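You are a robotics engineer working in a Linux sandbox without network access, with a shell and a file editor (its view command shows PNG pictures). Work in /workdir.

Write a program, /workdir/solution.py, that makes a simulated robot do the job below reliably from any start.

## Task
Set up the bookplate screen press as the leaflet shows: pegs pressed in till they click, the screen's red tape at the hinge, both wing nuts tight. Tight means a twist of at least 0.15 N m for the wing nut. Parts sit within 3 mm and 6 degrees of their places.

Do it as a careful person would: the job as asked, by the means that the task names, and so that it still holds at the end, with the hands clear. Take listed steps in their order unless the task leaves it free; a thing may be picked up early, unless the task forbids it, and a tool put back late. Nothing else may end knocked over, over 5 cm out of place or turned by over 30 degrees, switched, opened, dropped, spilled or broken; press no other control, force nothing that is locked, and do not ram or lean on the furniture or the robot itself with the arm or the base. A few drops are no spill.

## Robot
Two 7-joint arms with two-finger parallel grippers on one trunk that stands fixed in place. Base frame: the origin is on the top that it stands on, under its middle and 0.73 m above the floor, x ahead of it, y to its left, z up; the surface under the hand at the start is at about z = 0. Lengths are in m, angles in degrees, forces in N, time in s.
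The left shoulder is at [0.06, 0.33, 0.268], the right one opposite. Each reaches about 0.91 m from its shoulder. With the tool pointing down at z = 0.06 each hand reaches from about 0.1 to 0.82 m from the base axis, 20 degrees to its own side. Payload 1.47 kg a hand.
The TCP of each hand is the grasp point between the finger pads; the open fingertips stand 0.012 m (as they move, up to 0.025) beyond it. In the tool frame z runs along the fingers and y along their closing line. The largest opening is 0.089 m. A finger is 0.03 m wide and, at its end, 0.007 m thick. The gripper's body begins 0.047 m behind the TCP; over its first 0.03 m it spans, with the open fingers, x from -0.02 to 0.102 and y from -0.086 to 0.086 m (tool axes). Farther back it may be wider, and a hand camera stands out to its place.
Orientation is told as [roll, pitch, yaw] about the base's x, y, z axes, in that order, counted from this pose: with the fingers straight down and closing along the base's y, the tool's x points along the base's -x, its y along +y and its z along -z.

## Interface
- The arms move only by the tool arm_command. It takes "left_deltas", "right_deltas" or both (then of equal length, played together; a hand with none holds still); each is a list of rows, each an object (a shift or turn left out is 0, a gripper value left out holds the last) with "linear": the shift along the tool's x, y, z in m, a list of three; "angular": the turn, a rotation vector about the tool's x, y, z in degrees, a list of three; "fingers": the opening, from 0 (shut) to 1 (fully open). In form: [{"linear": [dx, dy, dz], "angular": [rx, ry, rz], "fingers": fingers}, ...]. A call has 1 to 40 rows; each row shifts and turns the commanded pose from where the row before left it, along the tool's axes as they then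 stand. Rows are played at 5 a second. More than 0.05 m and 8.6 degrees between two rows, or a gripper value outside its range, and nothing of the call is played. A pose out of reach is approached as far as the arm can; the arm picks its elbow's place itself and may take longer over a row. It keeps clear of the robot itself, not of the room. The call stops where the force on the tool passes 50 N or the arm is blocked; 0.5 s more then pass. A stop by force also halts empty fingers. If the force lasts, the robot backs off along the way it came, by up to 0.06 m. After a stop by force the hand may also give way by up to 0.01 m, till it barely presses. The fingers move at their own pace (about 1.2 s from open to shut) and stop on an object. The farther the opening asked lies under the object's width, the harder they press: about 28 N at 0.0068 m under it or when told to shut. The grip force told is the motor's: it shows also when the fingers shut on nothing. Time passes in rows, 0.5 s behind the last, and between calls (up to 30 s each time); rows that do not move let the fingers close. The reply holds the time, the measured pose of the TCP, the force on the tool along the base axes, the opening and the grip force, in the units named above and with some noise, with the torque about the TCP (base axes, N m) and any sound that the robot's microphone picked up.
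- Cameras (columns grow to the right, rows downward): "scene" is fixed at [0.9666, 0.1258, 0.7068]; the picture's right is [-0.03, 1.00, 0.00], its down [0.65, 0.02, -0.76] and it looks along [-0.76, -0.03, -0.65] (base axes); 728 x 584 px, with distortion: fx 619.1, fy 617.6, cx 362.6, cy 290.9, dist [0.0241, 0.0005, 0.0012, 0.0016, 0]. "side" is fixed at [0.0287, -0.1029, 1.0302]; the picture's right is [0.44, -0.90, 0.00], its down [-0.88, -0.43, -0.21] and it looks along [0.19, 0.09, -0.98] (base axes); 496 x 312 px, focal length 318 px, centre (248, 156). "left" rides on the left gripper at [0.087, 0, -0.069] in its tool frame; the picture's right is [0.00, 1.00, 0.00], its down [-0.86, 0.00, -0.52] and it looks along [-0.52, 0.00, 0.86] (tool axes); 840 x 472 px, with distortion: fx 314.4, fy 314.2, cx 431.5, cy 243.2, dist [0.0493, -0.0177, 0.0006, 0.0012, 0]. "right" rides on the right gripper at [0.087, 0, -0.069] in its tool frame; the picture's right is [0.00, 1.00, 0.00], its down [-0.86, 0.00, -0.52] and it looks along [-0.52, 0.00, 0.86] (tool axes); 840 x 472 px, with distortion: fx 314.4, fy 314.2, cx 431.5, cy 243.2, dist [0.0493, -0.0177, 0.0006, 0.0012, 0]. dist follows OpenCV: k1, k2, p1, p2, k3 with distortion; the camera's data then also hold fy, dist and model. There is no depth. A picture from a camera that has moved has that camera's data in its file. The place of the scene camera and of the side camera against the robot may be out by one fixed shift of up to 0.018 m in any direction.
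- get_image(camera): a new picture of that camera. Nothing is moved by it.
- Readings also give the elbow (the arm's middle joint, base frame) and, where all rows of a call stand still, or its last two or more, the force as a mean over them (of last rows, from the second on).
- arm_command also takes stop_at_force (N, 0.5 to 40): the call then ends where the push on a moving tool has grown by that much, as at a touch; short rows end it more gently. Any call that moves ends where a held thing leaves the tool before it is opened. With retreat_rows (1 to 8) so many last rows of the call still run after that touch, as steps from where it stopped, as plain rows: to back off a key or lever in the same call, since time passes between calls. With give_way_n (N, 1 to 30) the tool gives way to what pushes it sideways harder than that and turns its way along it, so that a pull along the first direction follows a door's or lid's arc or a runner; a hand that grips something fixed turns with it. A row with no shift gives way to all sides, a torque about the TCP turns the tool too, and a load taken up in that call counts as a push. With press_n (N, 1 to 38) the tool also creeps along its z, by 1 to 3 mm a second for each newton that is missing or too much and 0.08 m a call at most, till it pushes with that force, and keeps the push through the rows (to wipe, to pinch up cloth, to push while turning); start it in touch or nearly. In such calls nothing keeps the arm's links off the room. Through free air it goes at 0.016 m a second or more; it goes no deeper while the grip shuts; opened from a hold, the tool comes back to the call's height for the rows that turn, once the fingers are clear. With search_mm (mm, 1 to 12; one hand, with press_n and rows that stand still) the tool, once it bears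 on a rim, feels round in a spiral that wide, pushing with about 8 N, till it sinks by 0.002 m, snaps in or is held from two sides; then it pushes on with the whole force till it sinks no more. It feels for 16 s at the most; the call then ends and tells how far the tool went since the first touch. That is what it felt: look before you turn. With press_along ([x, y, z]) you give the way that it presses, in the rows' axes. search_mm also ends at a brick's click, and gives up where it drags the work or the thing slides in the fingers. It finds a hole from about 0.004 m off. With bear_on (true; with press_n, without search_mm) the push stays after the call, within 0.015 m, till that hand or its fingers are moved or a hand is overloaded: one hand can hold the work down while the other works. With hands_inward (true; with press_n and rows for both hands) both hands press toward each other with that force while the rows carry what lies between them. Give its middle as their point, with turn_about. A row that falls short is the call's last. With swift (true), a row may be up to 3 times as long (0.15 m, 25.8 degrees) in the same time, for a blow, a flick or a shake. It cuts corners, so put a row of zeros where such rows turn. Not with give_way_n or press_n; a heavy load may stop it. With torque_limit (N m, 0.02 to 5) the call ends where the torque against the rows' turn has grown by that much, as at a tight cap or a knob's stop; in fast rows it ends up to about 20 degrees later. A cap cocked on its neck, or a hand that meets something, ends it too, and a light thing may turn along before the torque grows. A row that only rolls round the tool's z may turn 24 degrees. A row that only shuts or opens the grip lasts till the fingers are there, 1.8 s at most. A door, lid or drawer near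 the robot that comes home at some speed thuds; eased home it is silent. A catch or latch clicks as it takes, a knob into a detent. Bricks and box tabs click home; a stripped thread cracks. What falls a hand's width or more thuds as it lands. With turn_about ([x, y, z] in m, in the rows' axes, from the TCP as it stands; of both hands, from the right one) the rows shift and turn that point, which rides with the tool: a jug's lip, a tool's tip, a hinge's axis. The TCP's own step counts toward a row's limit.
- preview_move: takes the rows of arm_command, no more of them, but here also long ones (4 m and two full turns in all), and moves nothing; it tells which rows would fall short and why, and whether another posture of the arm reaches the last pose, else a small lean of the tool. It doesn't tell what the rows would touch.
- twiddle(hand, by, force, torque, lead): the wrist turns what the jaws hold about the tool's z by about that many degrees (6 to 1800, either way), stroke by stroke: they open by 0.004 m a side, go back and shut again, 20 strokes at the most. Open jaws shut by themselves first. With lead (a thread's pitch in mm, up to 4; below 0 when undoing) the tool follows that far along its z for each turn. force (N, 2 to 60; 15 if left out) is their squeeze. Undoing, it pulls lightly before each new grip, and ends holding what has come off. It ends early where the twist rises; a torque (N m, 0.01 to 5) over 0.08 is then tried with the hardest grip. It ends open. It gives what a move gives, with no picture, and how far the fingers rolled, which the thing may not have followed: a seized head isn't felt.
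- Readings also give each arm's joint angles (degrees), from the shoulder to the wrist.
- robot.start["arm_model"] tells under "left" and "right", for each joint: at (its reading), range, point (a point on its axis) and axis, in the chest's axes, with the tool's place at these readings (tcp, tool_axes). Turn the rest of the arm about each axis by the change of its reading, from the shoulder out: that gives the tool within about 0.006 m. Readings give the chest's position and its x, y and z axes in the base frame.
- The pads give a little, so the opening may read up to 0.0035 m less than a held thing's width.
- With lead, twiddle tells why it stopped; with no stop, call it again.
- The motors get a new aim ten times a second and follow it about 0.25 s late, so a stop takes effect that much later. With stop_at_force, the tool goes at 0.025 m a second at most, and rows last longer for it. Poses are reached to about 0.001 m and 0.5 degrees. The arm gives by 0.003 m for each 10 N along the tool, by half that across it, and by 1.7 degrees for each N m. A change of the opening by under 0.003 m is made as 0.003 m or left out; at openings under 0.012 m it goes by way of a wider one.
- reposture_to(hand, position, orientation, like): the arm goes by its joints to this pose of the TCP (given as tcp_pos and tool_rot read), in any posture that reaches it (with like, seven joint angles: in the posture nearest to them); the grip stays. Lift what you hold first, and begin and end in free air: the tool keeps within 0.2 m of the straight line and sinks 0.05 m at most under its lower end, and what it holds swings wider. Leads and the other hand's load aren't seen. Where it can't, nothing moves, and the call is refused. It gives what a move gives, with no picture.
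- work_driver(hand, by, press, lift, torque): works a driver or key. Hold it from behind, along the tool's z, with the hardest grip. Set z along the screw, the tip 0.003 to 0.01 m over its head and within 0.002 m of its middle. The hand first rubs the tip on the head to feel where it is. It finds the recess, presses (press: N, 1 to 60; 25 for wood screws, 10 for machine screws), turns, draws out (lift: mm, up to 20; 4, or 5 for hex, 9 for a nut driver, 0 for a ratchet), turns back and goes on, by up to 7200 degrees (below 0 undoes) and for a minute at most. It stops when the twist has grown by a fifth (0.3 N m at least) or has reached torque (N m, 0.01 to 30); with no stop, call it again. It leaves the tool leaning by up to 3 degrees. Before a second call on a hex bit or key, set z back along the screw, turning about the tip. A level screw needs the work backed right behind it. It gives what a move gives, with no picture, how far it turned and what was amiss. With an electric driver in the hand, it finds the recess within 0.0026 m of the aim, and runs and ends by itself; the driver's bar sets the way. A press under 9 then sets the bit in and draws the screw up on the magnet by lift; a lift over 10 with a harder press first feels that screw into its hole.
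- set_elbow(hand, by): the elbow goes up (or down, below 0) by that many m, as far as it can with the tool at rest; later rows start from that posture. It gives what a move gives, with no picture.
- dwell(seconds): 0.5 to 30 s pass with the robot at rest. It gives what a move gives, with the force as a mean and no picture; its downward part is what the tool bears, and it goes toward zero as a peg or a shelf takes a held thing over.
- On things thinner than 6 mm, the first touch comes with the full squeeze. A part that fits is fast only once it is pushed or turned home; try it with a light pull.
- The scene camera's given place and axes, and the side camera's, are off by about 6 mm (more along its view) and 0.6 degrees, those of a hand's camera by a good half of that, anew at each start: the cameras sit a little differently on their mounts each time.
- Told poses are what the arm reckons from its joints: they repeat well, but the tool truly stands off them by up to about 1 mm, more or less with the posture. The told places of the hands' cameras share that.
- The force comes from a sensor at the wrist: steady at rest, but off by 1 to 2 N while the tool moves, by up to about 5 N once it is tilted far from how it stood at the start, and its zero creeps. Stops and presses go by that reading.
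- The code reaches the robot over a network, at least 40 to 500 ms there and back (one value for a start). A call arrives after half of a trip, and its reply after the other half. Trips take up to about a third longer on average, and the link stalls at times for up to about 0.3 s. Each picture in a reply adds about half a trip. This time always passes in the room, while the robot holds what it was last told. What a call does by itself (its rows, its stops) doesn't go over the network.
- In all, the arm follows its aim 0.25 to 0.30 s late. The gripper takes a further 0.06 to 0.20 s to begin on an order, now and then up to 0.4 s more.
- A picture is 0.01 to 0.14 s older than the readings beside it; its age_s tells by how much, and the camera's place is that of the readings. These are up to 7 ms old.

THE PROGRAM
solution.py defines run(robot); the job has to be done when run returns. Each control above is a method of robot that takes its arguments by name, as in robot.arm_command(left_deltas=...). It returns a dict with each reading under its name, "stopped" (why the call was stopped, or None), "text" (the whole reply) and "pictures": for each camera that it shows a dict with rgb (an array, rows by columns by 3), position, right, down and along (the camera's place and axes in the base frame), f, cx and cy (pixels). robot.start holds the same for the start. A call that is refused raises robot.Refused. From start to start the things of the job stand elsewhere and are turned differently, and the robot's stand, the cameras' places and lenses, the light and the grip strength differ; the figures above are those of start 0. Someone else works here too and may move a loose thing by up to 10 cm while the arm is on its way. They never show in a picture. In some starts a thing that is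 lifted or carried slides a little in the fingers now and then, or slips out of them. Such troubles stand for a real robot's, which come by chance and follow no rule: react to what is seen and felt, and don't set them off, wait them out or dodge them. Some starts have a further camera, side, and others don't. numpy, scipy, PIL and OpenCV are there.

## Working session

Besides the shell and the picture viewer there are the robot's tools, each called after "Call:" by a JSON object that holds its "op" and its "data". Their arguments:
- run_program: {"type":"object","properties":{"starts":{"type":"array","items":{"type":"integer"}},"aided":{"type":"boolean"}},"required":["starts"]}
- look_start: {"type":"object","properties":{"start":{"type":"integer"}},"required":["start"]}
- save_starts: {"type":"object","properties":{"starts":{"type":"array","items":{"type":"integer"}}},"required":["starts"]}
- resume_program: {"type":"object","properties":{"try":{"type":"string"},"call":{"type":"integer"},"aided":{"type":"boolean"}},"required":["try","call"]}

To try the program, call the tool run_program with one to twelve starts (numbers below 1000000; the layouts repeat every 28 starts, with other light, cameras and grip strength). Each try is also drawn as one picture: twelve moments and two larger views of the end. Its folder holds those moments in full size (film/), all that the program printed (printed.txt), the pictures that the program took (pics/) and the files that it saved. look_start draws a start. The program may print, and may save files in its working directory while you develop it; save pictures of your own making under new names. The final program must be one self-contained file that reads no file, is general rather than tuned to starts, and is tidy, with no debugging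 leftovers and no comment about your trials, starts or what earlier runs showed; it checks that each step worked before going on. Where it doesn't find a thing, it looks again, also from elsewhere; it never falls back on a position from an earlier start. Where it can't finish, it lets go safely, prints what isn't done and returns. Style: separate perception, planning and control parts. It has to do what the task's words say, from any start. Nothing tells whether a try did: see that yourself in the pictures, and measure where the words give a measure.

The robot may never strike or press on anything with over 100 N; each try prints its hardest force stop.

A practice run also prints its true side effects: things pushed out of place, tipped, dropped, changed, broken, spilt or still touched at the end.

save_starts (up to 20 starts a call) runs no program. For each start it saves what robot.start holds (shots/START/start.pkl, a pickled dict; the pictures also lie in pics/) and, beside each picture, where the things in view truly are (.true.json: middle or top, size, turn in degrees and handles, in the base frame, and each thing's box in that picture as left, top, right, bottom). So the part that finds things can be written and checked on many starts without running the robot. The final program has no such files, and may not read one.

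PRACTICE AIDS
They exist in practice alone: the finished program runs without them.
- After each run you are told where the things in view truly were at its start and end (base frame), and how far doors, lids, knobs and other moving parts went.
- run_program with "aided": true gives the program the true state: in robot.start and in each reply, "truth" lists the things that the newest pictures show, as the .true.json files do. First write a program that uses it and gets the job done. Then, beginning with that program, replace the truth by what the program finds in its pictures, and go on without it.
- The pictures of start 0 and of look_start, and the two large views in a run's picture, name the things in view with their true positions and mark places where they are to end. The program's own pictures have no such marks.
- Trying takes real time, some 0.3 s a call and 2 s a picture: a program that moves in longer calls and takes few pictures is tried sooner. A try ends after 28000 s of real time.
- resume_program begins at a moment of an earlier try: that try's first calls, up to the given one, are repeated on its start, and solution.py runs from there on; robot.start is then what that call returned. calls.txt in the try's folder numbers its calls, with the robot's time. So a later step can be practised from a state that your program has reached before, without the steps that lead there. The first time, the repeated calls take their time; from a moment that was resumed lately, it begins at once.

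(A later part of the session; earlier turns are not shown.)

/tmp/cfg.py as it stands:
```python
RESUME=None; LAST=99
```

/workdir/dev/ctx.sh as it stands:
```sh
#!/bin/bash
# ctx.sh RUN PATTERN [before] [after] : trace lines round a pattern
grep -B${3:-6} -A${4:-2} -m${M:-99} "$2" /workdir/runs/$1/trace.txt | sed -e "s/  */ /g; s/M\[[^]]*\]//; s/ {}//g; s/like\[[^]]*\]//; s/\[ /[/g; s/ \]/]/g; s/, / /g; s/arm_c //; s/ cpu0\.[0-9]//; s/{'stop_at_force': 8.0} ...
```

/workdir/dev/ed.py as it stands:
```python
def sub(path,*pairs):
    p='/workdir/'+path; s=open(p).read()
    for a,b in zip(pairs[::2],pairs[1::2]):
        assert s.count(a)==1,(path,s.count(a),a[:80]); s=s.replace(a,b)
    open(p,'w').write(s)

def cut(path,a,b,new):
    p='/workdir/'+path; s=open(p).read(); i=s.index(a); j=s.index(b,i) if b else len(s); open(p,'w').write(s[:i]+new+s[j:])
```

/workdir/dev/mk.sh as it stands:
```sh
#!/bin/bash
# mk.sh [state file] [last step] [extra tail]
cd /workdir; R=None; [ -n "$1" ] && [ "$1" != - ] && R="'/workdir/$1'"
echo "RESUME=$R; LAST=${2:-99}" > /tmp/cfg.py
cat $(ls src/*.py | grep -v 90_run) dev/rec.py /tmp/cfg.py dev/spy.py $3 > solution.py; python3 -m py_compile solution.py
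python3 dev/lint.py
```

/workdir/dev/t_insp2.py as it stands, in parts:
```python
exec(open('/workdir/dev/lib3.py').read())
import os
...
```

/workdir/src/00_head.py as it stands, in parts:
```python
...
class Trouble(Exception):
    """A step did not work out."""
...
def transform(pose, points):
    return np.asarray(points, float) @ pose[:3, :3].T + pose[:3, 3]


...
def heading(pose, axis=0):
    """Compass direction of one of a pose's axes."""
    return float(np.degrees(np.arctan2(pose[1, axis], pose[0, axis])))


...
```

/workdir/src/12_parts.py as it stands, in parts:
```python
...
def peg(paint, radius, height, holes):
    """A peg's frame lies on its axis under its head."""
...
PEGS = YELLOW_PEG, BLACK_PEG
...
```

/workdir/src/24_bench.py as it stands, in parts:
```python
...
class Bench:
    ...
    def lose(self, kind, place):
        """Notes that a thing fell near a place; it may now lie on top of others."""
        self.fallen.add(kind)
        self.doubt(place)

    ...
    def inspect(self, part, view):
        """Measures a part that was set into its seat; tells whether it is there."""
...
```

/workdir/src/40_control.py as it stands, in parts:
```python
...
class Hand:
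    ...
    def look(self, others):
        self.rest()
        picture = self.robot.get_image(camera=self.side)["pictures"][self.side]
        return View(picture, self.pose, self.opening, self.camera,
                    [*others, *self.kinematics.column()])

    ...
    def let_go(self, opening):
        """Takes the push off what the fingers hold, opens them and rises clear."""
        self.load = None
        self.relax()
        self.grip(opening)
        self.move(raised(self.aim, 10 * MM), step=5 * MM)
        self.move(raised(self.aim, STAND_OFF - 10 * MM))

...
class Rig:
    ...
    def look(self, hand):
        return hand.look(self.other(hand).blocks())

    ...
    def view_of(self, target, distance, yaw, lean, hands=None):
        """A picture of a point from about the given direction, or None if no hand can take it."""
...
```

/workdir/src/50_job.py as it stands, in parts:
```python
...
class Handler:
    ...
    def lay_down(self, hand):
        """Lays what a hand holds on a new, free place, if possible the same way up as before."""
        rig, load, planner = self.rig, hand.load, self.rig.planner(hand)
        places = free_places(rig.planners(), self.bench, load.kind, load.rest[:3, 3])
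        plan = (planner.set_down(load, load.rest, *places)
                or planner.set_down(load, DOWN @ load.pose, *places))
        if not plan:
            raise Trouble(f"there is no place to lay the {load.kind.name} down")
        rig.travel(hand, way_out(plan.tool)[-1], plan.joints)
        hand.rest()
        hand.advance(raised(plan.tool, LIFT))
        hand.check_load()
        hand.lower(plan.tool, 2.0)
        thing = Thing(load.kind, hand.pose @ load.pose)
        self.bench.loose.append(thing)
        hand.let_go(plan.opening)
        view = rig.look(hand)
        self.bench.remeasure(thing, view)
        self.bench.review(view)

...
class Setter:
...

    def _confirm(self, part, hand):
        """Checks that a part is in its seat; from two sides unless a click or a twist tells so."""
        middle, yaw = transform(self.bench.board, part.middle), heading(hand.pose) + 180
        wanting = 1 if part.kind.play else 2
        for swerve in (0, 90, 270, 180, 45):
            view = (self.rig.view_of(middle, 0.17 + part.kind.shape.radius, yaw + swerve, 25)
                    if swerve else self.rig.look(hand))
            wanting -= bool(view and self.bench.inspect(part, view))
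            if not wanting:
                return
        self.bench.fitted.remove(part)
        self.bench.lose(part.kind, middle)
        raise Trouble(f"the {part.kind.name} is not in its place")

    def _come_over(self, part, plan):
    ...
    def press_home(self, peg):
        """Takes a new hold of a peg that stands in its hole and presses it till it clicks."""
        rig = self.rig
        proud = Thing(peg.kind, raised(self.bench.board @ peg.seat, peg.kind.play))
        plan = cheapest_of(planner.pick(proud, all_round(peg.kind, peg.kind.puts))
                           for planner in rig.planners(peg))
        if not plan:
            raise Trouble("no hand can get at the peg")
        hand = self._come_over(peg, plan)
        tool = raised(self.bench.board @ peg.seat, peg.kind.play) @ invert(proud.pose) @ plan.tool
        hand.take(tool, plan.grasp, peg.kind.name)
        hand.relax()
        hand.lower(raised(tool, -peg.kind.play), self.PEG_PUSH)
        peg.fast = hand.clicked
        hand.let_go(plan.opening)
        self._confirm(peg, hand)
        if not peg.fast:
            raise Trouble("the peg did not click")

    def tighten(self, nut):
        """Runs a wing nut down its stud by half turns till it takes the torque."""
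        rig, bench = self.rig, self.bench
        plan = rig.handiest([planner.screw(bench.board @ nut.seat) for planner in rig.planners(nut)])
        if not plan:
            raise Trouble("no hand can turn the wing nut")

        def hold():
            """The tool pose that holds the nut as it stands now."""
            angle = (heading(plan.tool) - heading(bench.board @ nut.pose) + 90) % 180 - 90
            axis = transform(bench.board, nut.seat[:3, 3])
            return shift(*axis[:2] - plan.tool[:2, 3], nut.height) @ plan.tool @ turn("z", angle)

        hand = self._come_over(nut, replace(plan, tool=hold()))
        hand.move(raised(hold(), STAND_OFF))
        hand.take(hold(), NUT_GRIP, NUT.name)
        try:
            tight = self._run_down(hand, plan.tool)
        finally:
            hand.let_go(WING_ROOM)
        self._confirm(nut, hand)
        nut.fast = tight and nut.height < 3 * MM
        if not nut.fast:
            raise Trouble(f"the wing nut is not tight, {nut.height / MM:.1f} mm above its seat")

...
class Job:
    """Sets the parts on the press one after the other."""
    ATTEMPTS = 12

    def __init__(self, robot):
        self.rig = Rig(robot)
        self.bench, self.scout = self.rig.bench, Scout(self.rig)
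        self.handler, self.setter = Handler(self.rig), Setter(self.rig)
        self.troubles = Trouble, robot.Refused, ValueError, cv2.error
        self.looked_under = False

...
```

```bash
cd /workdir && cat src/30_planning.py; grep -n "MAST" -A3 src/1*.py
```

```text
# ======================================================================================
# Planning
# ======================================================================================

def skin(corners, spacing):
    """Points spread over the surface of the box around some corners."""
    ticks = [np.linspace(a, b, int(np.ceil((b - a) / spacing)) + 1)
             for a, b in zip(corners.min(0), corners.max(0))]
    grid = np.stack(np.meshgrid(*ticks, indexing="ij"), -1)
    inner = np.zeros(grid.shape[:3], bool)
    inner[1:-1, 1:-1, 1:-1] = True
    return grid[~inner]


@lru_cache(maxsize=None)
def hand_skin(opening, coarse=False):
    """Points on the fingers and on the rest of the hand, in the tool frame."""
    fingers, scale = finger_boxes(opening), 2.5 * MM if coarse else MM
    return (np.vstack([skin(corners, 5 * scale) for corners in fingers[:4]]),
            np.vstack([skin(corners, 8 * scale) for corners in fingers[4:]]
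                      + [skin(corners, 16 * MM) for corners in HAND_BOXES]))


class Obstacles:
    """Blocks stacked into arrays, so that the distance to all of them is quickly found."""

    def __init__(self, blocks):
        self.blocks = blocks
        self.poses, self.halves, self.radii = (np.array([getattr(block, name) for block in blocks])
                                               for name in ("pose", "half", "radius"))

    def _distances(self, points, chosen):
        local = (points - self.poses[chosen, None, :3, 3]) @ self.poses[chosen, :3, :3]
        excess = np.abs(local) - self.halves[chosen, None]
        outside = np.linalg.norm(np.maximum(excess, 0), axis=2)
        return (outside + np.minimum(excess.max(2), 0)).min(1) - self.radii[chosen]

    def clearance(self, points, radius=0.0, enough=0.05):
        """The least distance from some spheres to the blocks, capped at what is enough."""
        points = points.reshape(-1, 3)
        middle = (points.min(0) + points.max(0)) / 2
        spread = np.linalg.norm(points - middle, axis=1).max() + radius + enough
        near = self._distances(middle, slice(None)) < spread
        return float((self._distances(points, near) - radius).min(initial=enough))


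class Kinematics:
    """One arm's joints: forward and inverse, for many postures at once."""
    LINK_RADIUS = 55 * MM
    BERTH = 35 * MM     # how far the robot keeps one arm from the other

    def __init__(self, start, side):
        model = start["arm_model"][side]
        chest = rigid(np.array(start["chest axes"]).T, start["chest position"])
        self.zero = np.array(model["at"], float)
        self.low, self.high = np.array(model["range"], float).T
        self.points = transform(chest, model["point"])
        self.axes = np.array(model["axis"]) @ chest[:3, :3].T
        self.axes /= np.linalg.norm(self.axes, axis=1, keepdims=True)
        axes = Rotation.from_matrix(np.array(model["tool_axes"]).T).as_matrix()
        self.tool = chest @ rigid(axes, model["tcp"])
        self.base = self.points[0]
        self.sense = np.sign(self.axes[0, 2])

    def forward(self, joints):
        """Tool poses, and each joint's point and axis, for rows of joint angles."""
        angles = np.radians(np.atleast_2d(joints) - self.zero)
        chain = np.tile(np.eye(4), (len(angles), 1, 1))
        points, axes = np.empty((2, len(angles), 7, 3))
        for k, (point, axis) in enumerate(zip(self.points, self.axes)):
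            points[:, k] = chain[:, :3, :3] @ point + chain[:, :3, 3]
            axes[:, k] = chain[:, :3, :3] @ axis
            cross, angle = np.cross(np.eye(3), axis), angles[:, k, None, None]
            link = np.tile(np.eye(4), (len(angles), 1, 1))
            link[:, :3, :3] += np.sin(angle) * cross + (1 - np.cos(angle)) * (cross @ cross)
            link[:, :3, 3] = point - link[:, :3, :3] @ point
            chain = chain @ link
        return chain @ self.tool, points, axes

    def solve(self, targets, seed=None):
        """Elbow-up postures for tool poses, and whether each reaches its pose."""
        targets = np.reshape(targets, (-1, 4, 4))
        joints = self._guess(targets) if seed is None else np.broadcast_to(seed, (len(targets), 7))
        free = np.array([1, 1, 0.1, 1, 1, 1, 1])
        for _ in range(30):
            tools, points, axes = self.forward(joints)
            spin = targets[:, :3, :3] @ tools[:, :3, :3].transpose(0, 2, 1)
            error = np.c_[targets[:, :3, 3] - tools[:, :3, 3],
                          0.3 * Rotation.from_matrix(spin).as_rotvec()]
            reached = np.linalg.norm(error, axis=1) < 0.5 * MM
            if reached.all():
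                break
            levers = np.cross(axes, tools[:, None, :3, 3] - points)
            slopes = np.concatenate([levers, 0.3 * axes], axis=2) * free[:, None]
            normal = slopes.transpose(0, 2, 1) @ slopes + 1e-4 * np.eye(6)
            step = np.degrees(slopes @ np.linalg.solve(normal, error[..., None]))[..., 0] * free
            step /= np.maximum(1, np.abs(step).max(1, keepdims=True) / 20)
            joints = joints + step
            if seed is None:
                joints[:, 6] = (joints[:, 6] + 180) % 360 - 180
            joints[:, :6] = np.clip(joints[:, :6], self.low[:6], self.high[:6])
        return joints, reached

    def bearing(self, points):
        """The angle of the first joint that faces each point."""
        away = points - self.base
        return self.sense * np.degrees(np.arctan2(away[..., 1], away[..., 0]))

    def _guess(self, targets):
        joints = np.tile([0.0, -10, 0, 135, 0, 55, 0], (len(targets), 1))
        joints[:, 0] = self.bearing(targets[:, :3, 3] - 0.22 * targets[:, :3, 2])
        tools, _, axes = self.forward(joints)
        spin = tools[:, :3, :3].transpose(0, 2, 1) @ targets[:, :3, :3]
        twist = np.arctan2(spin[:, 1, 0] - spin[:, 0, 1], spin[:, 0, 0] + spin[:, 1, 1])
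        joints[:, 6] = np.degrees(twist) * np.sign((axes[:, 6] * tools[:, :3, 2]).sum(1))
        return joints

    def strain(self, joints):
        """Zero for an easy posture; one and more near a joint's end or a singular posture."""
        joints = np.atleast_2d(joints)
        easy = np.array([(-120, 120), (-60, 55), (-40, 40), (60, 160), (-70, 70), (30, 110),
                         (-140, 140)])
        hard = np.array([(-170, 170), (-100, 90), (-100, 100), (20, 177), (-130, 130), (10, 160),
                         (-168, 168)])
        share = (joints[..., None] - easy) / (hard - easy)
        return (np.maximum(share, 0) ** 2).max((1, 2))

    def link_spheres(self, joints):
        """Middles of the spheres that fill the upper arm, the forearm and the wrist."""
        _, points, _ = self.forward(joints)
        shares = np.linspace(0, 1, 7)[:, None]
        return np.concatenate([points[:, a, None] * (1 - shares) + points[:, b, None] * shares
                               for a, b in ((1, 3), (3, 4), (4, 6))], axis=1)

    def blocks(self, joints, tool, opening, berth=0.0):
        """The whole arm as an obstacle, with a berth round its foot and links."""
        radii = self.LINK_RADIUS + 5 * MM + berth * np.repeat([1.6, 1, 1], 7)
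        return (self.column(berth)
                + [Block(shift(*middle), np.zeros(3), radius)
                   for middle, radius in zip(self.link_spheres(joints)[0], radii)]
                + [Block.around(tool, corners) for corners in HAND_BOXES + finger_boxes(opening)])

    def column(self, berth=0.0):
        """The fixed foot of the arm."""
        foot = shift(*self.base[:2])
        return [Block.around(foot, box((0, 0), (0, 0), (0, 170)), 48 * MM + berth),
                Block.around(foot, box((0, 0), (0, 0), (220, 280)), 68 * MM + 1.6 * berth),
                Block.around(foot, box((0, 0), (0, 0), (-80, -50)), 78 * MM),
                Block.around(foot, box((-100, -40), (-30, 30), (0, 70)))]

    def keep_out(self):
        """Where round its foot and round the mast the robot refuses to put the hand."""
        foot = shift(*self.base[:2])
        return [Block.around(foot, box((12, 12), (0, 0), (0, 55)), 67 * MM),
                Block.around(foot, box((12, 12), (0, 0), (55, 85)), 73 * MM),
                Block.around(foot, box((0, 0), (0, 0), (85, 220)), 63 * MM),
                Block.around(foot, box((-100, -40), (-30, 30), (0, 70)), 22 * MM),
                Block.around(np.eye(4), box((0, 0), (0, 0), (0, 35)), 54 * MM)]


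class Router:
    """Finds a clear way between two postures, high enough to pass over unseen things.

    A way is a list of postures between which all joints turn evenly.
    """
    MARGIN, CRUISE = 15 * MM, 75 * MM
    WEIGHTS = np.array([1, 1, 1, 0.8, 0.5, 0.5, 0.3])

    def __init__(self, kinematics, blocks, points, start, goal):
        self.kinematics, self.points, self.ends = kinematics, points, np.array([start, goal])
        self.for_links = Obstacles(blocks)
        self.for_hand = Obstacles(blocks + kinematics.column() + kinematics.keep_out())
        self.end_tools = kinematics.forward(self.ends)[0]
        self.end_rooms = np.array([*map(self._room, self.end_tools,
                                        kinematics.link_spheres(self.ends))])
        self.margin, self.most_strain = self.MARGIN, max(1.0, *kinematics.strain(self.ends))

    @classmethod
    def swing(cls, a, b):
        """How far apart two postures are; the joints near the hand count for less."""
        return (np.abs(b - a) * cls.WEIGHTS).max(-1)

    def _room(self, tool, spheres):
        return min(self.for_hand.clearance(transform(tool, self.points), enough=self.MARGIN),
                   self.for_links.clearance(spheres, Kinematics.LINK_RADIUS, self.MARGIN))

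    def _lowest(self, tools):
        return (tools[:, 2, :3] @ self.points.T).min(1) + tools[:, 2, 3]

    def _clear(self, a, b):
        """Whether a stretch is clear; near an end of the way it may be as tight and low as that."""
        postures = np.linspace(b, a, int(self.swing(a, b) / 2) + 1, endpoint=False)
        tools = self.kinematics.forward(postures)[0]
        from_ends = tools[:, None, :3, 3] - self.end_tools[:, :3, 3]
        climb = self._lowest(self.end_tools) - 13 * MM + np.linalg.norm(from_ends[..., :2], axis=2)
        if ((self._lowest(tools) < np.minimum(self.CRUISE, climb.min(1))).any()
                or self.kinematics.strain(postures).max() > self.most_strain + 0.01):
            return False
        needed = self.end_rooms - 2 * MM + 0.05 * np.linalg.norm(from_ends, axis=2)
        needed = np.minimum(self.margin, needed.min(1))
        spheres = self.kinematics.link_spheres(postures)
        return all(self._room(tools[k], spheres[k]) >= needed[k]
                   for k in sorted(range(len(tools)), key=lambda k: k % 5))

    def route(self):
        """The way, or None."""
        for ways, self.margin in itertools.product((self._over_the_top, self._by_trees),
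                                                   (self.MARGIN, 0.6 * self.MARGIN)):
            for way in ways():
                if all(map(self._clear, way, way[1:])):
                    return self._shortened(way)
        return None

    def _over_the_top(self):
        yield list(self.ends)
        for height in (0.13, 0.17, 0.22, 0.28):
            tools = self.end_tools.copy()
            tools[:, 2, 3] = np.maximum(tools[:, 2, 3], height)
            tops, reached = self.kinematics.solve(tools, self.ends)
            yield [self.ends[0], *tops[reached], self.ends[1]]

    def _by_trees(self):
        """Grows a tree of clear stretches from each end; yields a way where the two meet."""
        def closest(tree, posture):
            return tree[self.swing(np.array([way[-1] for way in tree]), posture).argmin()]

        random, trees = np.random.default_rng(0), [[[end]] for end in self.ends]
        for side in (0, 1) * 1000:
            target = (np.average(self.ends, axis=0, weights=random.random(2))
                      + random.normal(size=7) * (30, 25, 10, 25, 25, 25, 40))
            way = closest(trees[side], target)
            share = min(1, random.uniform(2, 20) / self.swing(way[-1], target))
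            step = way[-1] + share * (target - way[-1])
            if self._clear(way[-1], step):
                trees[side].append([*way, step])
                other = closest(trees[1 - side], step)
                if self._clear(step, other[-1]):
                    yield [*way, step, *other[::-1]][::1 - 2 * side]

    def _shortened(self, way):
        """A way without the stops that can be left out."""
        if len(way) < 3:
            return way
        skip = next((k for k in range(len(way) - 1, 1, -1) if self._clear(way[0], way[k])), 1)
        return [way[0], *self._shortened(way[skip:])]


def sight_pose(target, distance, yaw, lean):
    """The tool pose that shows a point in the free part of the picture.

    The line of sight has the given compass direction and leans that far from the vertical.
    """
    return (shift(*target) @ turn("z", yaw) @ turn("y", -lean) @ shift(z=distance)
            @ turn("y", 20) @ DOWN @ shift(*-CAMERA_SEAT))
src/10_shapes.py:17:MAST = [Block.around(np.eye(4), box((-2, 2), (-2, 2), (-50, 0)), 47 * MM),
src/10_shapes.py-18-        Block.around(np.eye(4), box((-100, 70), (-25, 25), (88, 108))),
src/10_shapes.py-19-        Block.around(np.eye(4), box((-32, 32), (-32, 32), (30, 90))),
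src/10_shapes.py-20-        Block.around(shift(z=0.1) @ turn("y", -12), box((-18, 18), (-16, 16), (0, 900)))]
```

```bash
cd /workdir && M=1 W=400 dev/ctx.sh 039_start245 "STEP 9" 0 48 | grep -v "dwell\|measure_board" | sed "s/{'head.*//; s/hand out of reach approached as far as the arm can//; s/F\[[^]]*\]//" | cut -c1-200; grep -c "did not reach" runs/03[0-9]_*/printed.txt | grep -v ":0"
```

```text
# STEP 9 jaw 2
# PICK jaw [101.8 -63.7 5.] left cost1.0 slant23 open38
# route 3 [15. 15.] [82. 20. -0. 115. 2. 68. 2.]
490 694.8 repos l 0 p[278.8 -9.4 212.9] r[-6.4 -18.8 176.2]  w44.1/0.0 q[52 2 0 116 10 80 44]
492 698.7 l 16 p[128.9 -85.8 93.2] r[-0.3 -22.6 108.7]  w44.1/0.0 q[68 19 12 115 -1 69 9] {'left ': '15: the arm would meet the other arm; short by 0.01 m and 3.0 degrees)'}
# PRINT jaw 2: the left hand did not reach its goal
493 701.9 l 9 saf p[133.8 -100.8 130.6] r[-0.2 -22.5 108.8]  w44.1/0.0 q[38 24 46 109 -13 77 19] {'left ': '9: the arm would meet the other arm; short by 0.005 m and 0.0 degrees)'}
# PICK jaw [101.8 -63.7 5.] left cost1.0 slant8 open38
# route 2 [10.7 15.] [83. 7. -0. 133. 2. 48. 2.]
495 703.2 l 8 p[133.9 -100.6 130.5] r[-0.2 -22.6 108.8]  w44.1/0.0 q[38 24 46 109 -13 77 19] {'left ': '1: the arm would meet the other arm; short by 0.009 m and 1.0 degrees)'}
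# PRINT jaw 2: the left hand did not reach its goal
496 704.1 l 9 saf p[133.9 -100.6 131.6] r[-0.2 -22.5 108.8]  w44.1/0.1 q[38 24 46 109 -13 77 19] {'left ': '1: the arm would meet the other arm; short by 0.004 m and 0.0 degrees)'}
# PICK jaw [101.8 -63.7 5.] left cost1.7 slant15 open53
# route 2 [10.6 15.] [81. 13. -0. 127. 5. 55. 13.]
498 707.9 l 8 p[133.9 -100.5 131.5] r[-0.2 -22.6 108.8]  w44.1/0.1 q[38 24 46 109 -13 77 19] {'left ': '1: the arm would meet the other arm; short by 0.009 m and 0.0 degrees)'}
# PRINT jaw 2: the left hand did not reach its goal
499 708.9 l 9 saf p[133.9 -100.5 131.5] r[-0.2 -22.6 108.8]  w44.1/0.0 q[38 24 46 109 -13 77 19] {'left ': '1: the arm would meet the other arm; short by 0.005 m and 0.0 degrees)'}
# PICK jaw [101.8 -63.7 5.] left cost2.0 slant15 open54
# route 3 [10.6 15.] [85. 13. 0. 127. -3. 55. -7.]
500 713.5 repos l 0 p[171.9 -4.5 174.9] r[4.9 -29.4 91.9]  w44.1/0.1 q[46 6 28 118 -5 86 -10]
502 715.8 l 8 p[113.1 -66.5 87.9] r[1.3 -17.8 87.0]  w44.1/0.0 q[53 14 32 125 -10 62 -2] {'left ': '7: the arm would meet the other arm; short by 0.006 m and 1.0 degrees)'}
# PRINT jaw 2: the left hand did not reach its goal
503 718.0 l 9 saf p[113.4 -72.9 106.9] r[1.3 -17.7 87.0]  w44.1/0.0 q[66 12 18 123 -6 64 -5] {'left ': '5: the arm would meet the other arm; short by 0.005 m and 0.0 degrees)'}
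# PICK jaw [101.8 -63.7 5.] left cost2.2 slant15 open66
# route 2 [11. 15.] [79. 11. -0. 129. 9. 53. 24.]
504 723.0 repos l 0 p[109.9 -73.6 73.1] r[0.1 -14.9 130.8]  w44.1/0.1 q[79 12 1 129 9 53 24]
505 724.4 l 1 p[109.8 -73.5 72.9] r[0.0 -14.9 130.7]  w65.9/0.0 q[79 12 1 129 9 53 24]
507 PIC l #61
# remeasure jaw True [-0.4 0.5 0.5][-0.5 -0.8 -0.2] sc1.26>1.32 TRUE d[-0.5 -0.2 0.3] y10.0 t23 cpu1.3
# discover missing:
508 728.0 l 1 p[109.6 -74.7 72.9] r[-0.6 -15.6 130.4]  w65.9/0.0 q[79 12 1 128 9 54 24]
509 730.4 l 8 saf p[102.9 -67.2 37.] r[-0.6 -15.7 130.4]  w65.9/0.0 q[79 16 2 131 10 48 24]
510 731.5 l 2 saf p[102.2 -65.4 29.8] r[-0.6 -15.6 130.4]  w65.9/0.0 q[79 16 2 131 10 46 23]
511 733.2 l 1 p[102.5 -64.9 30.1] r[-0.6 -15.6 130.4]  w24.2/27.9 q[79 16 2 131 10 47 24]
512 734.7 l 4 p[101.8 -65.3 46.] r[-0.6 -15.7 130.4]  w24.2/28.2 q[79 14 2 131 9 49 24]
513 736.5 l 1 p[106.1 -71.3 73.1] r[-0.6 -15.7 130.4]  w24.2/27.6 q[78 12 2 129 9 54 24]
# LAYDOWN
# route 4 [15. 15.] [36. 15. 0. 124. -5. 57. -10.]
514 737.7 repos l 0 p[106.5 -70. 129.7] r[-0.6 -15.6 130.4]  w24.2/28.1 q[77 5 2 126 8 63 26]
515 739.8 repos l 0 p[274. -20.7 129.4] r[-0.5 -14.6 130.5]  w24.2/28.1 q[56 7 2 124 2 64 7]
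516 741.2 repos l 0 p[410.3 98.3 130.1] r[-0.8 -15.7 130.9]  w24.2/28.6 q[34 9 1 121 -5 65 -11]
517 743.1 repos l 0 p[411.4 98. 74.9] r[-0.8 -15.5 130.5]  w24.2/28.0 q[34 15 1 124 -6 56 -10]
519 746.1 l 6 saf p[406.5 104.4 47.3] r[-0.8 -15.5 130.5]  w24.2/27.8 q[34 17 1 126 -6 52 -10]
520 747.0 l 1 p[406.4 104.4 45.4] r[-0.8 -15.5 130.5]  w24.2/27.7 q[34 17 1 126 -6 52 -10]
521 747.9 l 1 p[406.3 104.6 43.3] r[-0.8 -15.5 130.5]  w24.2/28.1 q[34 18 1 126 -6 51 -10]
522 748.8 l 1 p[406.3 104.5 41.8] r[-0.8 -15.5 130.5]  w24.2/27.6 q[34 18 1 126 -6 51 -10]
523 749.7 l 1 p[406.3 104.6 39.5] r[-0.8 -15.5 130.5]  w24.2/27.9 q[34 18 1 126 -6 51 -10]
runs/030_start153/printed.txt:1
runs/030_start167/printed.txt:2
runs/033_start169/printed.txt:1
runs/033_start172/printed.txt:1
runs/035_start220/printed.txt:2
runs/035_start223/printed.txt:2
runs/038_start224/printed.txt:1
runs/038_start226/printed.txt:4
runs/039_start241/printed.txt:6
runs/039_start244/printed.txt:1
runs/039_start245/printed.txt:4
runs/039_start246/printed.txt:1
```

```bash
cd /workdir && cat src/32_choice.py
```

```text
STAND_OFF = 45 * MM
LIFT = 16 * MM
HOVER = 10 * MM
HANDOVER_GAP = 9 * MM
DEAREST = 3.0


def raised(pose, height):
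    return shift(z=height) @ pose


def backed(tool, distance):
    return tool @ shift(z=-distance)


def way_out(tool):
    """The poses through which a part is lifted: straight up, then back along the fingers."""
    return [raised(tool, LIFT), backed(raised(tool, LIFT), STAND_OFF - LIFT)]


def load_skin(load):
    """Points on a held part, in the tool frame."""
    shape = load.kind.shape
    dabs = [dabs[:, 0] for dabs in shape.dabs.values()]
    return transform(load.pose, np.vstack([shape.corners, *dabs]))


def all_round(kind, choices):
    """Some grasps in each of the turns that leave a kind of thing looking the same."""
    return [replace(grasp, tips=twin @ grasp.tips) for grasp in choices for twin in kind.twins]


def from_above(tool):
    """Whether the fingers point down well enough, and close level enough, to work on a table."""
    return tool[2, 2] < -0.45 and abs(tool[2, 1]) < 0.3


def nominal_load(kind, grasp):
    return Load(kind, invert(grasp.tool), grasp.width)


def seating_tools(load, seat):
    """The tool poses with which a held part sits in a seat."""
    return [seat @ twin @ invert(load.pose) for twin in load.kind.twins]


def nearest(poses, pose):
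    """Of some poses, the one that is turned least from another."""
    return max(poses, key=lambda other: np.trace(other[:3, :3].T @ pose[:3, :3]))


@dataclass
class Plan:
    """A tool pose that was chosen for one arm.

    A pick also has its grasp, and tells whether the other hand is to take the thing over and
    whether there is room to draw it back along the fingers.
    """
    side: str
    tool: np.ndarray
    joints: np.ndarray
    opening: float
    cost: float
    grasp: Grasp = None
    passed_on: bool = False
    draws_back: bool = True


def cheapest_of(plans):
    return min(filter(None, plans), key=lambda plan: plan.cost, default=None)


class Planner:
    """Chooses tool poses for one arm: easy to reach and with room round the hand.

    Poses near the shunned ones, which have failed before, count as dearer.
    """

    def __init__(self, side, kinematics, blocks, shunned=()):
        self.side, self.kinematics, self.shunned = side, kinematics, shunned
        self.for_links, self.for_load = Obstacles(blocks), Obstacles(blocks + kinematics.column())
        self.for_hand = Obstacles(self.for_load.blocks + kinematics.keep_out())
        self.mast = Obstacles(MAST)

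    def crowding(self, way, joints, opening):
        """Zero where the arm has plenty of room along some poses, infinite where it has none.

        The joints are those of the first and the last pose.
        """
        fingers, body = hand_skin(opening)
        if any(self.for_hand.clearance(transform(pose, fingers), enough=2 * MM) < 0.8 * MM
               for pose in way):
            return np.inf
        links = self.kinematics.link_spheres(joints)
        room = min(self.for_links.clearance(links, Kinematics.LINK_RADIUS),
                   *[self.for_hand.clearance(transform(pose, body)) for pose in way])
        if room < 4 * MM:
            return np.inf
        beside = self.for_hand.clearance(transform(raised(way[0], 5 * MM), fingers), enough=7 * MM)
        berth = min(self.mast.clearance(transform(way[0], body), enough=65 * MM) - 20 * MM,
                    self.mast.clearance(links, Kinematics.LINK_RADIUS))
        return (max(0, 1 - beside / (7 * MM)) + max(0, 1 - room / (25 * MM))
                + 0.7 * np.clip((45 * MM - berth) / (15 * MM), 0, 1))

    def cheapest(self, ways, openings, costs=0.0, limit=np.inf, allowed=lambda way: True,
                 choices=None):
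        """The best of some ways, each a list of poses of which the first is the goal, or None.

        Of a way's openings the first is the best; the others are for lack of room. The choices
        are the grasps that belong to the ways.
        """
        if not len(ways):
            return None
        ways, openings = np.array(ways), np.minimum(MAX_OPENING, openings).round(3)
        openings = np.broadcast_to(openings, (len(ways), openings.shape[-1]))
        joints, reached = self.kinematics.solve(ways[:, 0])
        ends, also_reached = self.kinematics.solve(ways[:, -1], joints)
        strains = np.maximum(self.kinematics.strain(joints), self.kinematics.strain(ends))
        costs = np.where(reached & also_reached & (strains < 1), costs + 1.5 * strains, np.inf)
        for failed in self.shunned:
            costs += [2 * close(way[0], failed, 20 * MM, 12) for way in ways]
        best = None
        for k in np.argsort(costs):
            if costs[k] >= limit:
                break
            for rank, opening in enumerate(openings[k] if allowed(ways[k]) else ()):
                cost = (costs[k] + 0.3 * rank ** 2
                        + self.crowding(ways[k], [joints[k], ends[k]], opening))
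                if cost < limit:
                    limit = cost
                    best = Plan(self.side, ways[k, 0], joints[k], opening, cost, choices and choices[k])
                if cost < costs[k] + 0.4:
                    break
        return best

    def sight(self, target, distance, yaw, lean):
        """A pose from which the camera has a free view of a point, if possible the one asked."""
        def unhidden(way):
            eye = transform(way[0], CAMERA_SEAT)
            points = level_grid(target + (0, 0, 10 * MM), 12 * MM, 12 * MM).reshape(-1, 3)
            return not any(block.hides(points, eye).any() and block.distance(target) > 8 * MM
                           for block in self.for_load.blocks)

        swerves = list(itertools.product(range(-160, 181, 20), (0, -15, 15, 30)))
        ways = [[sight_pose(target, distance, yaw + round_by, lean + lean_by)]
                for round_by, lean_by in swerves]
        return self.cheapest(ways, [MAX_OPENING], np.abs(swerves).sum(1) / 150, allowed=unhidden)

    def pick(self, thing, choices, limit=np.inf, near=None):
        """The best way to apply one of some grasps to a thing, if need be near a given tool pose."""
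        def has_room(tool, stage):
            lifted = points + (way_out(tool)[stage] - tool)[:3, 3]
            return self.for_load.clearance(lifted, enough=4 * MM) > needed

        pose, points = thing.level_pose, load_skin(thing)
        beside = self.for_load.clearance(points + 4 * MM * UP, enough=4 * MM)
        needed = np.clip(beside - 0.7 * MM, -2 * MM, 3 * MM)
        choices = [grasp for grasp in choices if from_above(tool := pose @ grasp.tool)
                   and (near is None or close(tool, near, 12 * MM, 12))]
        ways = [[backed(tool, STAND_OFF * share) for share in (0, 0.4, 1)] + way_out(tool)
                for tool in (pose @ grasp.tool for grasp in choices)]
        openings = [grasp.width + grasp.slack + np.array([14, 7, 4]) * MM for grasp in choices]
        plan = self.cheapest(ways, openings, np.array([grasp.cost for grasp in choices]), limit,
                             lambda way: has_room(way[0], 0), choices)
        return plan and replace(plan, draws_back=has_room(plan.tool, 1))

    def put(self, load, seat):
        """The best way to set a held part into a seat."""
        ways = [[raised(tool, (load.kind.rims[0] + HOVER) * share) for share in (0, 0.5, 1)]
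                for tool in seating_tools(load, seat)]
        return self.cheapest(ways, load.width + np.array([8, 4]) * MM)

    def set_down(self, load, like, places, costs):
        """The best way to lay a held part on one of some places, the same way up as in a pose."""
        shape = load.kind.shape
        rest = shift(*-transform(like, shape.middle)[:2],
                     -transform(like, shape.corners)[:, 2].min()) @ like
        tool = rest @ invert(load.pose)
        lowest = transform(tool, np.vstack(finger_boxes(load.width + 7 * MM))).min(0)[2]
        tools = [shift(*place) @ turn("z", yaw) @ raised(tool, max(MM, 1.5 * MM - lowest))
                 for place in places for yaw in range(0, 360, 30)]
        return self.cheapest([[tool, *way_out(tool)] for tool in tools],
                             load.width + np.array([14, 7]) * MM, np.repeat(costs, 12))

    def screw(self, nut):
        """The tool pose halfway through a stroke of half a turn on a nut; the camera faces out."""
        away = nut[:3, 3] - self.kinematics.base
        tool = (shift(*nut[:3, 3]) @ turn("z", 180 + np.degrees(np.arctan2(away[1], away[0])))
                @ NUT_GRIP.tool)
        way = [tool @ turn("z", angle) for angle in (0, -45, 45, -90, 90)]
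        return self.cheapest([way], [WING_ROOM])


def hands_fit(giver_opening, taker, taker_opening):
    """The room between two hands at a handover; taker is one tool's pose in the other's frame."""
    giver = Obstacles([Block.around(np.eye(4), corners)
                       for corners in finger_boxes(giver_opening) + HAND_BOXES])
    fingers, body = hand_skin(taker_opening)
    return min(min(giver.clearance(transform(backed(taker, back), fingers)),
                   giver.clearance(transform(backed(taker, back), body)) - 8 * MM)
               for back in (0, 15 * MM, STAND_OFF))


def plan_handover(giver, taker, load, seat):
    """Plans for two arms by which a held part passes to a grasp that can seat it, or None."""
    options = []
    for grasp in (grasp for grasp in load.kind.puts if slant(grasp.tips) < 20):
        put = taker.put(nominal_load(load.kind, grasp), seat)
        for twin in load.kind.twins if put else ():
            other = load.pose @ twin @ grasp.tool
            if np.abs(other[:3, 1]).max() > 0.992:
                room = hands_fit(load.width + HANDOVER_GAP, other, grasp.width + HANDOVER_GAP)
                blind = other[2, 0] < -0.5
                if room > MM:
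                    options.append((put.cost + grasp.cost + blind - min(room / (10 * MM), 0.5),
                                    other, grasp))
    best, least = None, np.inf
    for cost, other, grasp in sorted(options, key=lambda option: option[0])[:4]:
        give, take = meeting(giver, taker, load, other, grasp)
        if give and (total := cost + give.cost + take.cost) < least:
            best, least = (give, replace(take, grasp=grasp, cost=total)), total
    return best


def meeting(giver, taker, load, other, grasp):
    """Where two hands best meet, both slanting down, with the taker at a pose on the giver."""
    across = np.array([0, 0, 1]) - other[:3, 2]
    up = -np.array([0, 0, 1]) - other[:3, 2]
    up = up if np.linalg.norm(up) > 0.3 else np.array([1.0, 0, 0])
    axes = np.array([across, np.cross(up, across), np.cross(across, np.cross(up, across))])
    frame = rigid((axes / np.linalg.norm(axes, axis=1, keepdims=True)).T,
                  transform(load.pose, load.kind.shape.middle))
    toward = 90 * np.sign(taker.kinematics.base[1])
    tools = np.array([shift(x, y, z) @ turn("z", toward + yaw) @ turn("x", roll) @ invert(frame)
                      for x in (0.2, 0.26, 0.32) for y in (-0.08, 0, 0.08) for z in (0.11, 0.15)
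                      for yaw in (-50, -25, 0, 25, 50) for roll in (-25, 0, 25)])
    costs = tools[:, 2, 3]
    for planner, poses in ((giver, tools), (taker, tools @ other)):
        joints, reached = planner.kinematics.solve(poses)
        costs = costs + np.where(reached, planner.kinematics.strain(joints), np.inf)
    best, least = (None, None), 2.5
    for tool in tools[np.argsort(costs)[:40]]:
        plans = [planner.cheapest([[pose, backed(pose, 2 * STAND_OFF)]],
                                  [width + HANDOVER_GAP], limit=min(least, 1.5))
                 for planner, pose, width in ((giver, tool, load.width),
                                              (taker, tool @ other, grasp.width))]
        if all(plans) and (cost := sum(plan.cost for plan in plans)) < least:
            best, least = plans, cost
        if least < 0.4:
            break
    return best


def plan_fetch(planners, thing, seat):
    """The pick with which a thing can be brought to a seat, by one hand if possible, or None."""
    kind, best, least = thing.kind, None, DEAREST
    for grasp in sorted(kind.puts, key=lambda grasp: grasp.cost):
        for planner in planners:
            pick = planner.pick(thing, all_round(kind, [grasp]), least)
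            put = pick and planner.put(nominal_load(kind, grasp), seat)
            if put and pick.cost + put.cost < least:
                best, least = pick, pick.cost + put.cost
    if best:
        return best
    for grasp in kind.takes:
        for planner, other in (planners, planners[::-1]):
            pick = planner.pick(thing, all_round(kind, [grasp]), least)
            passing = pick and plan_handover(planner, other, nominal_load(kind, grasp), seat)
            if passing and pick.cost + passing[1].cost < least:
                best, least = replace(pick, passed_on=True), pick.cost + passing[1].cost
    return best


def loose_grasps(thing):
    """Grasps from all round that will do for moving a thing, though they may turn it a little."""
    corners = transform(thing.level_pose, thing.kind.shape.corners)
    height = max(corners[:, 2].min() + 1.3 * MM, corners[:, 2].max() - 30 * MM)
    _, sides, along = cv2.minAreaRect(np.float32(corners[:, :2] / MM))
    along += 90 * (sides[1] > sides[0])
    end = np.clip(max(sides) / 2 - 8, 0, 18)
    leans = LEANS + (-37, 37, -45, 45, -60, 60)
    for skew in range(-90, 90, 15):
        base = shift(*thing.middle[:2], height) @ turn("z", along + skew)
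        span = 2 * np.abs(transform(invert(base), corners)[:, 1]).max() / MM
        width = min(span, max(sides) if abs(skew) > 60 else min(sides))
        places = [(0, leans), *((offset, [0]) for offset in (-10, 10, -15, 15))]
        places += [] if skew else [(-end, leans), (end, leans)]
        for offset, its_leans in places if span < MAX_OPENING / MM - 7 else ():
            cost = span / min(sides) - 1 + abs(offset) / min(30, max(sides))
            yield from grasps(invert(thing.level_pose) @ base @ at(offset), width, its_leans,
                              BOTH_WAYS, cost, span - width + 1)


def rightings(thing):
    """The turns that tip a thing toward upright if none of its grasps suits the way it lies."""
    kind, pose = thing.kind, thing.level_pose
    if any(from_above(tool := pose @ grasp.tool) and slant(tool) < 40
           for grasp in all_round(kind, [*kind.puts, *kind.takes])):
        return [np.eye(4)]
    upside_down = pose[2, 2] < -0.7
    axis = pose[:3, 0] * (1, 1, 0) if upside_down else np.cross(pose[:3, 2], UP)
    tip = min(np.arccos(pose[2, 2]), np.radians(75)) * axis / np.linalg.norm(axis)
    return [nudge(np.r_[0, 0, 0, way * tip])
            for way in ((1, -1) if upside_down or kind is SPACER else (1,))]


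def easiest(turns, tool):
    """Of some turns, the one that leaves a tool pointing down best."""
    return min(turns, key=lambda tip: (tip @ tool)[2, 2])


def plan_shift(planners, thing):
    """The best pick with which a thing can be moved to another place on the table, or None.

    Grasps with which it can be righted on the way come first.
    """
    turns, pose, choices = rightings(thing), thing.level_pose, []
    for grasp in [*all_round(thing.kind, thing.kind.puts), *loose_grasps(thing)]:
        tipped = easiest(turns, pose @ grasp.tool) @ pose
        tool = tipped @ grasp.tool
        room = (transform(tool, np.vstack(HAND_BOXES))[:, 2].min()
                - transform(tipped, thing.kind.shape.corners)[:, 2].min())
        effort = (slant(tool) / 50) ** 2 if from_above(tool) and room > 5 * MM else 4
        choices.append(replace(grasp, cost=grasp.cost + effort))
    return cheapest_of(planner.pick(thing, choices) for planner in planners)


def free_places(planners, bench, kind, shun):
    """Roomy places on the table within easy reach of both arms, away from a point, with costs."""
    grid, blocks = bench.grid, bench.blocks() + bench.walls
    blocks += [block for planner in planners for block in planner.kinematics.column()]
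    room = np.min([block.distance(grid + (0, 0, height)) for block in blocks
                   for height in (5 * MM, 90 * MM)], axis=0)
    room = np.minimum(room, bench.inset(grid)) - kind.shape.radius
    reaches = np.array([np.linalg.norm((grid - planner.kinematics.base)[:, :2], axis=1)
                        for planner in planners])
    costs = (2 * np.maximum(0, 1 - room / (55 * MM)) + 10 * np.maximum(0, 0.27 - reaches.min(0))
             + 2 * np.maximum(0, reaches.max(0) - 0.6) + 3 * np.maximum(0, reaches.min(0) - 0.5))
    away = np.linalg.norm((grid - shun)[:, :2], axis=1) - kind.shape.radius
    fit = (room > 12 * MM) & (away > 40 * MM)
    order = np.flatnonzero(fit)[np.argsort(costs[fit])][:30]
    return grid[order], costs[order]


def probe_offsets(radius):
    """Small shifts round a middle, the middle first, with which to feel for a hole."""
    angles = np.radians([0, 180, 60, 240, 120, 300])
    return [np.zeros(2), *(radius * np.c_[np.cos(angles), np.sin(angles)])]
```

```bash
cd /workdir && cat > /tmp/e.py <<'E'
import sys; sys.path.insert(0,'/workdir/dev')
from ed import sub
sub('/workdir/src/50_job.py',
'''    def _confirm(self, part, hand):
        """Checks that a part is in its seat; from two sides unless a click or a twist tells so."""
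        middle, yaw = transform(self.bench.board, part.middle), heading(hand.pose) + 180
        wanting = 1 if part.kind.play else 2
        for swerve in (0, 90, 270, 180, 45):
            view = (self.rig.view_of(middle, 0.17 + part.kind.shape.radius, yaw + swerve, 25)
                    if swerve else self.rig.look(hand))
            wanting -= bool(view and self.bench.inspect(part, view))
            if not wanting:
                return
        self.bench.fitted.remove(part)
        self.bench.lose(part.kind, middle)
        raise Trouble(f"the {part.kind.name} is not in its place")
''',
'''    def _confirm(self, part, hand, felt=False):
        """Checks that a part is in its seat, by the votes of views from several sides.

        A click that was heard or a twist that was felt counts as one vote.
        """
        middle, yaw = transform(self.bench.board, part.middle), heading(hand.pose) + 180
        lead = int(felt)
        for swerve in (0, 90, 270, 45, 180):
            view = (self.rig.view_of(middle, 0.17 + part.kind.shape.radius, yaw + swerve, 25)
                    if swerve else self.rig.look(hand))
            if view:
                lead += 1 if self.bench.inspect(part, view) else -1
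            if abs(lead) == 2:
                break
        if lead < 1:
            self.bench.fitted.remove(part)
            self.bench.lose(part.kind, middle)
            raise Trouble(f"the {part.kind.name} is not in its place")
''',
'''        hand.let_go(plan.opening)
        self._confirm(part, hand)

    def _check_fallen''',
'''        hand.let_go(plan.opening)
        self._confirm(part, hand, kind in PEGS and part.fast)

    def _check_fallen''',
'self._confirm(peg, hand)\n','self._confirm(peg, hand, peg.fast)\n',
'self._confirm(nut, hand)\n','self._confirm(nut, hand, tight)\n',
'ATTEMPTS = 12','ATTEMPTS = 16')
E
python3 /tmp/e.py; grep -n "_confirm\|inspect" dev/spy.py | cut -c1-200; cat src/12_parts.py | head -120
```

```text
38:    wrap(Bench,'inspect',lambda r,x,b,p,v:f"{p.kind.name} {r} {dz(p.seat,p.pose)} {tr(p.kind,transform(b.board,p.middle))}")


# ---- The loose things

@dataclass(eq=False)
class Grasp:
    """A way to hold a part: the frame between the fingertips in the part's frame.

    The slack is what a part that lies askew between the fingers adds to its width.
    """
    tips: np.ndarray
    width: float
    cost: float = 0.0
    slack: float = 0.0

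    @property
    def tool(self):
        return self.tips @ shift(z=-finger_reach(self.width))


def grasps(base, width, leans=(0,), yaws=(0,), cost=0.0, slack=0.0):
    """The grasps at one place; base lies between the fingertips with its z toward the hand.

    A leaning pad keeps its lower corner level with the base and close to it.
    """
    found = []
    for yaw, lean in itertools.product(yaws, leans):
        corner = min(PAD_HALF_WIDTH, 2.5 * MM / np.tan(np.radians(abs(lean) + 1e-6)))
        tips = (base @ turn("z", yaw) @ shift(x=np.sign(lean) * corner) @ turn("y", lean)
                @ shift(x=-np.sign(lean) * PAD_HALF_WIDTH) @ DOWN)
        found.append(Grasp(tips, width * MM, cost + abs(lean) / 50, slack * MM))
    return found


@dataclass(eq=False)
class Kind:
    """A kind of loose thing.

    paint:    the colour by which it is looked for
    rests:    its poses at rest over the table's origin
    period:   the least turn about its z that leaves it looking the same
    spreads:  how far it may lie off a guess at such a pose, along (mm) and about (degrees) each axis
    clarity:  the least match of its outline that is believed
    seats:    its places on the press, in the board's frame
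    rims:     heights above a seat at which it catches if it is off to one side, the top one first
    play:     the height above a seat at which a light push leaves it
    puts:     grasps with which it can be set into a seat
    takes:    further grasps, which call for the other hand to take it over
    """
    name: str
    shape: Shape
    paint: str
    rests: list
    period: float = 360
    spreads: tuple = (5, 5, 0.5, 0.5, 0.5, 8)
    clarity: float = 0.5
    seats: list = ()
    rims: tuple = ()
    play: float = 0.0
    puts: list = ()
    takes: list = ()

    @property
    def twins(self):
        """The turns that leave it looking the same."""
        return [turn("z", yaw) for yaw in np.arange(0, 360, self.period)]

    @property
    def entry(self):
        """The height above a seat under which it has surely gone in."""
        return max(self.play + 2.8 * MM, min(self.rims[-1] - 2.5 * MM, 6 * MM))


def at(x=0.0, y=0.0, z=0.0):
    return shift(x * MM, y * MM, z * MM)


ROUND = 15
LEANS = (0, -15, 15, -30, 30)
BOTH_WAYS = (0, 180)
ON_ITS_SIDE = turn("x", 90)
UPSIDE_DOWN = turn("x", 180)
FROM_THE_SIDE = invert(ON_ITS_SIDE)


def bevelled(radius, height):
    return turned((radius - 0.7, 0), (radius, 0.7), (radius, height - 0.7), (radius - 0.7, height))


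def peg(paint, radius, height, holes):
    """A peg's frame lies on its axis under its head."""
    shape = Shape(1.5, (paint, bevelled(radius, height)),
                  (None, drum(2.5, (-9.6, 0), sides=12)))
    shank = FROM_THE_SIDE @ turn("z", 90) @ at(x=17, z=-5)
    return Kind(f"{paint} peg", shape, paint, period=ROUND,
                rests=[at(z=14), at(z=radius) @ ON_ITS_SIDE, at(z=height) @ UPSIDE_DOWN],
                seats=[shift(*hole) for hole in holes], rims=(10 * MM,), play=4 * MM,
                puts=grasps(at(z=5), 2 * radius, LEANS),
                takes=grasps(shank, 6, yaws=BOTH_WAYS) + grasps(at(z=-2) @ UPSIDE_DOWN, 6))


def wing(side):
    contour = [(5, 0.6), (9.4, 1.8), (18, 10.4), (18.1, 18.5), (12, 19.4), (5, 11.6)]
    return np.array([(side * x, y, z) for x, z in contour for y in (-1.5, 1.5)]) * MM


YELLOW_PEG = peg("yellow", 7, 13, YELLOW_HOLES)
BLACK_PEG = peg("black", 8, 14, BLACK_HOLES)
PEGS = YELLOW_PEG, BLACK_PEG
PLATEN = Kind(
    "platen", Shape(3, ("teal", box((-29, 29), (-46, 46), (0.3, 11.7))),
                    (None, spot(3.35, 11.7, (0, 36))), (None, spot(3.35, 11.7, (0, -36)))),
    "teal", [at()], period=180, seats=[at(-122, 0, 20)], rims=(13 * MM, 6 * MM),
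    puts=grasps(at(z=2), 58, LEANS, [90]))
SCREEN = Kind(
    "screen", Shape(5, ("pine", box((55, 75), (-85, 85), (0.3, 19.7))),
                    ("pine", box((-75, -55), (-85, 85), (0.3, 19.7))),
                    ("pine", box((-55, 55), (65, 85), (0.3, 19.7))),
                    ("pine", box((-55, 55), (-85, -65), (0.3, 19.7))),
                    ("blue", box((-55, 55), (-65, 65), (0, 0.5))),Traceback (most recent call last):
  File "/tmp/e.py", line 3, in <module>
    sub('/workdir/src/50_job.py',
    ~~~^^^^^^^^^^^^^^^^^^^^^^^^^^
    '''    def _confirm(self, part, hand):
    ^^^^^^^^^^^^^^^^^^^^^^^^^^^^^^^^^^^^^^
    ...<41 lines>...
    'self._confirm(nut, hand)\n','self._confirm(nut, hand, tight)\n',
    ^^^^^^^^^^^^^^^^^^^^^^^^^^^^^^^^^^^^^^^^^^^^^^^^^^^^^^^^^^^^^^^^^
    'ATTEMPTS = 12','ATTEMPTS = 16')
    ^^^^^^^^^^^^^^^^^^^^^^^^^^^^^^^^
  File "/workdir/dev/ed.py", line 2, in sub
    p='/workdir/'+path; s=open(p).read()
                          ~~~~^^^
FileNotFoundError: [Errno 2] No such file or directory: '/workdir//workdir/src/50_job.py'
```

```bash
cd /workdir && sed -i "s#sub('/workdir/#sub('#" /tmp/e.py && python3 /tmp/e.py && dev/mk.sh runs/039_start236/state1d.pkl 3
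```

```text
undefined self in top
undefined points in top
undefined enters in top
undefined leaves in top
no attribute part.tolist 2024
```

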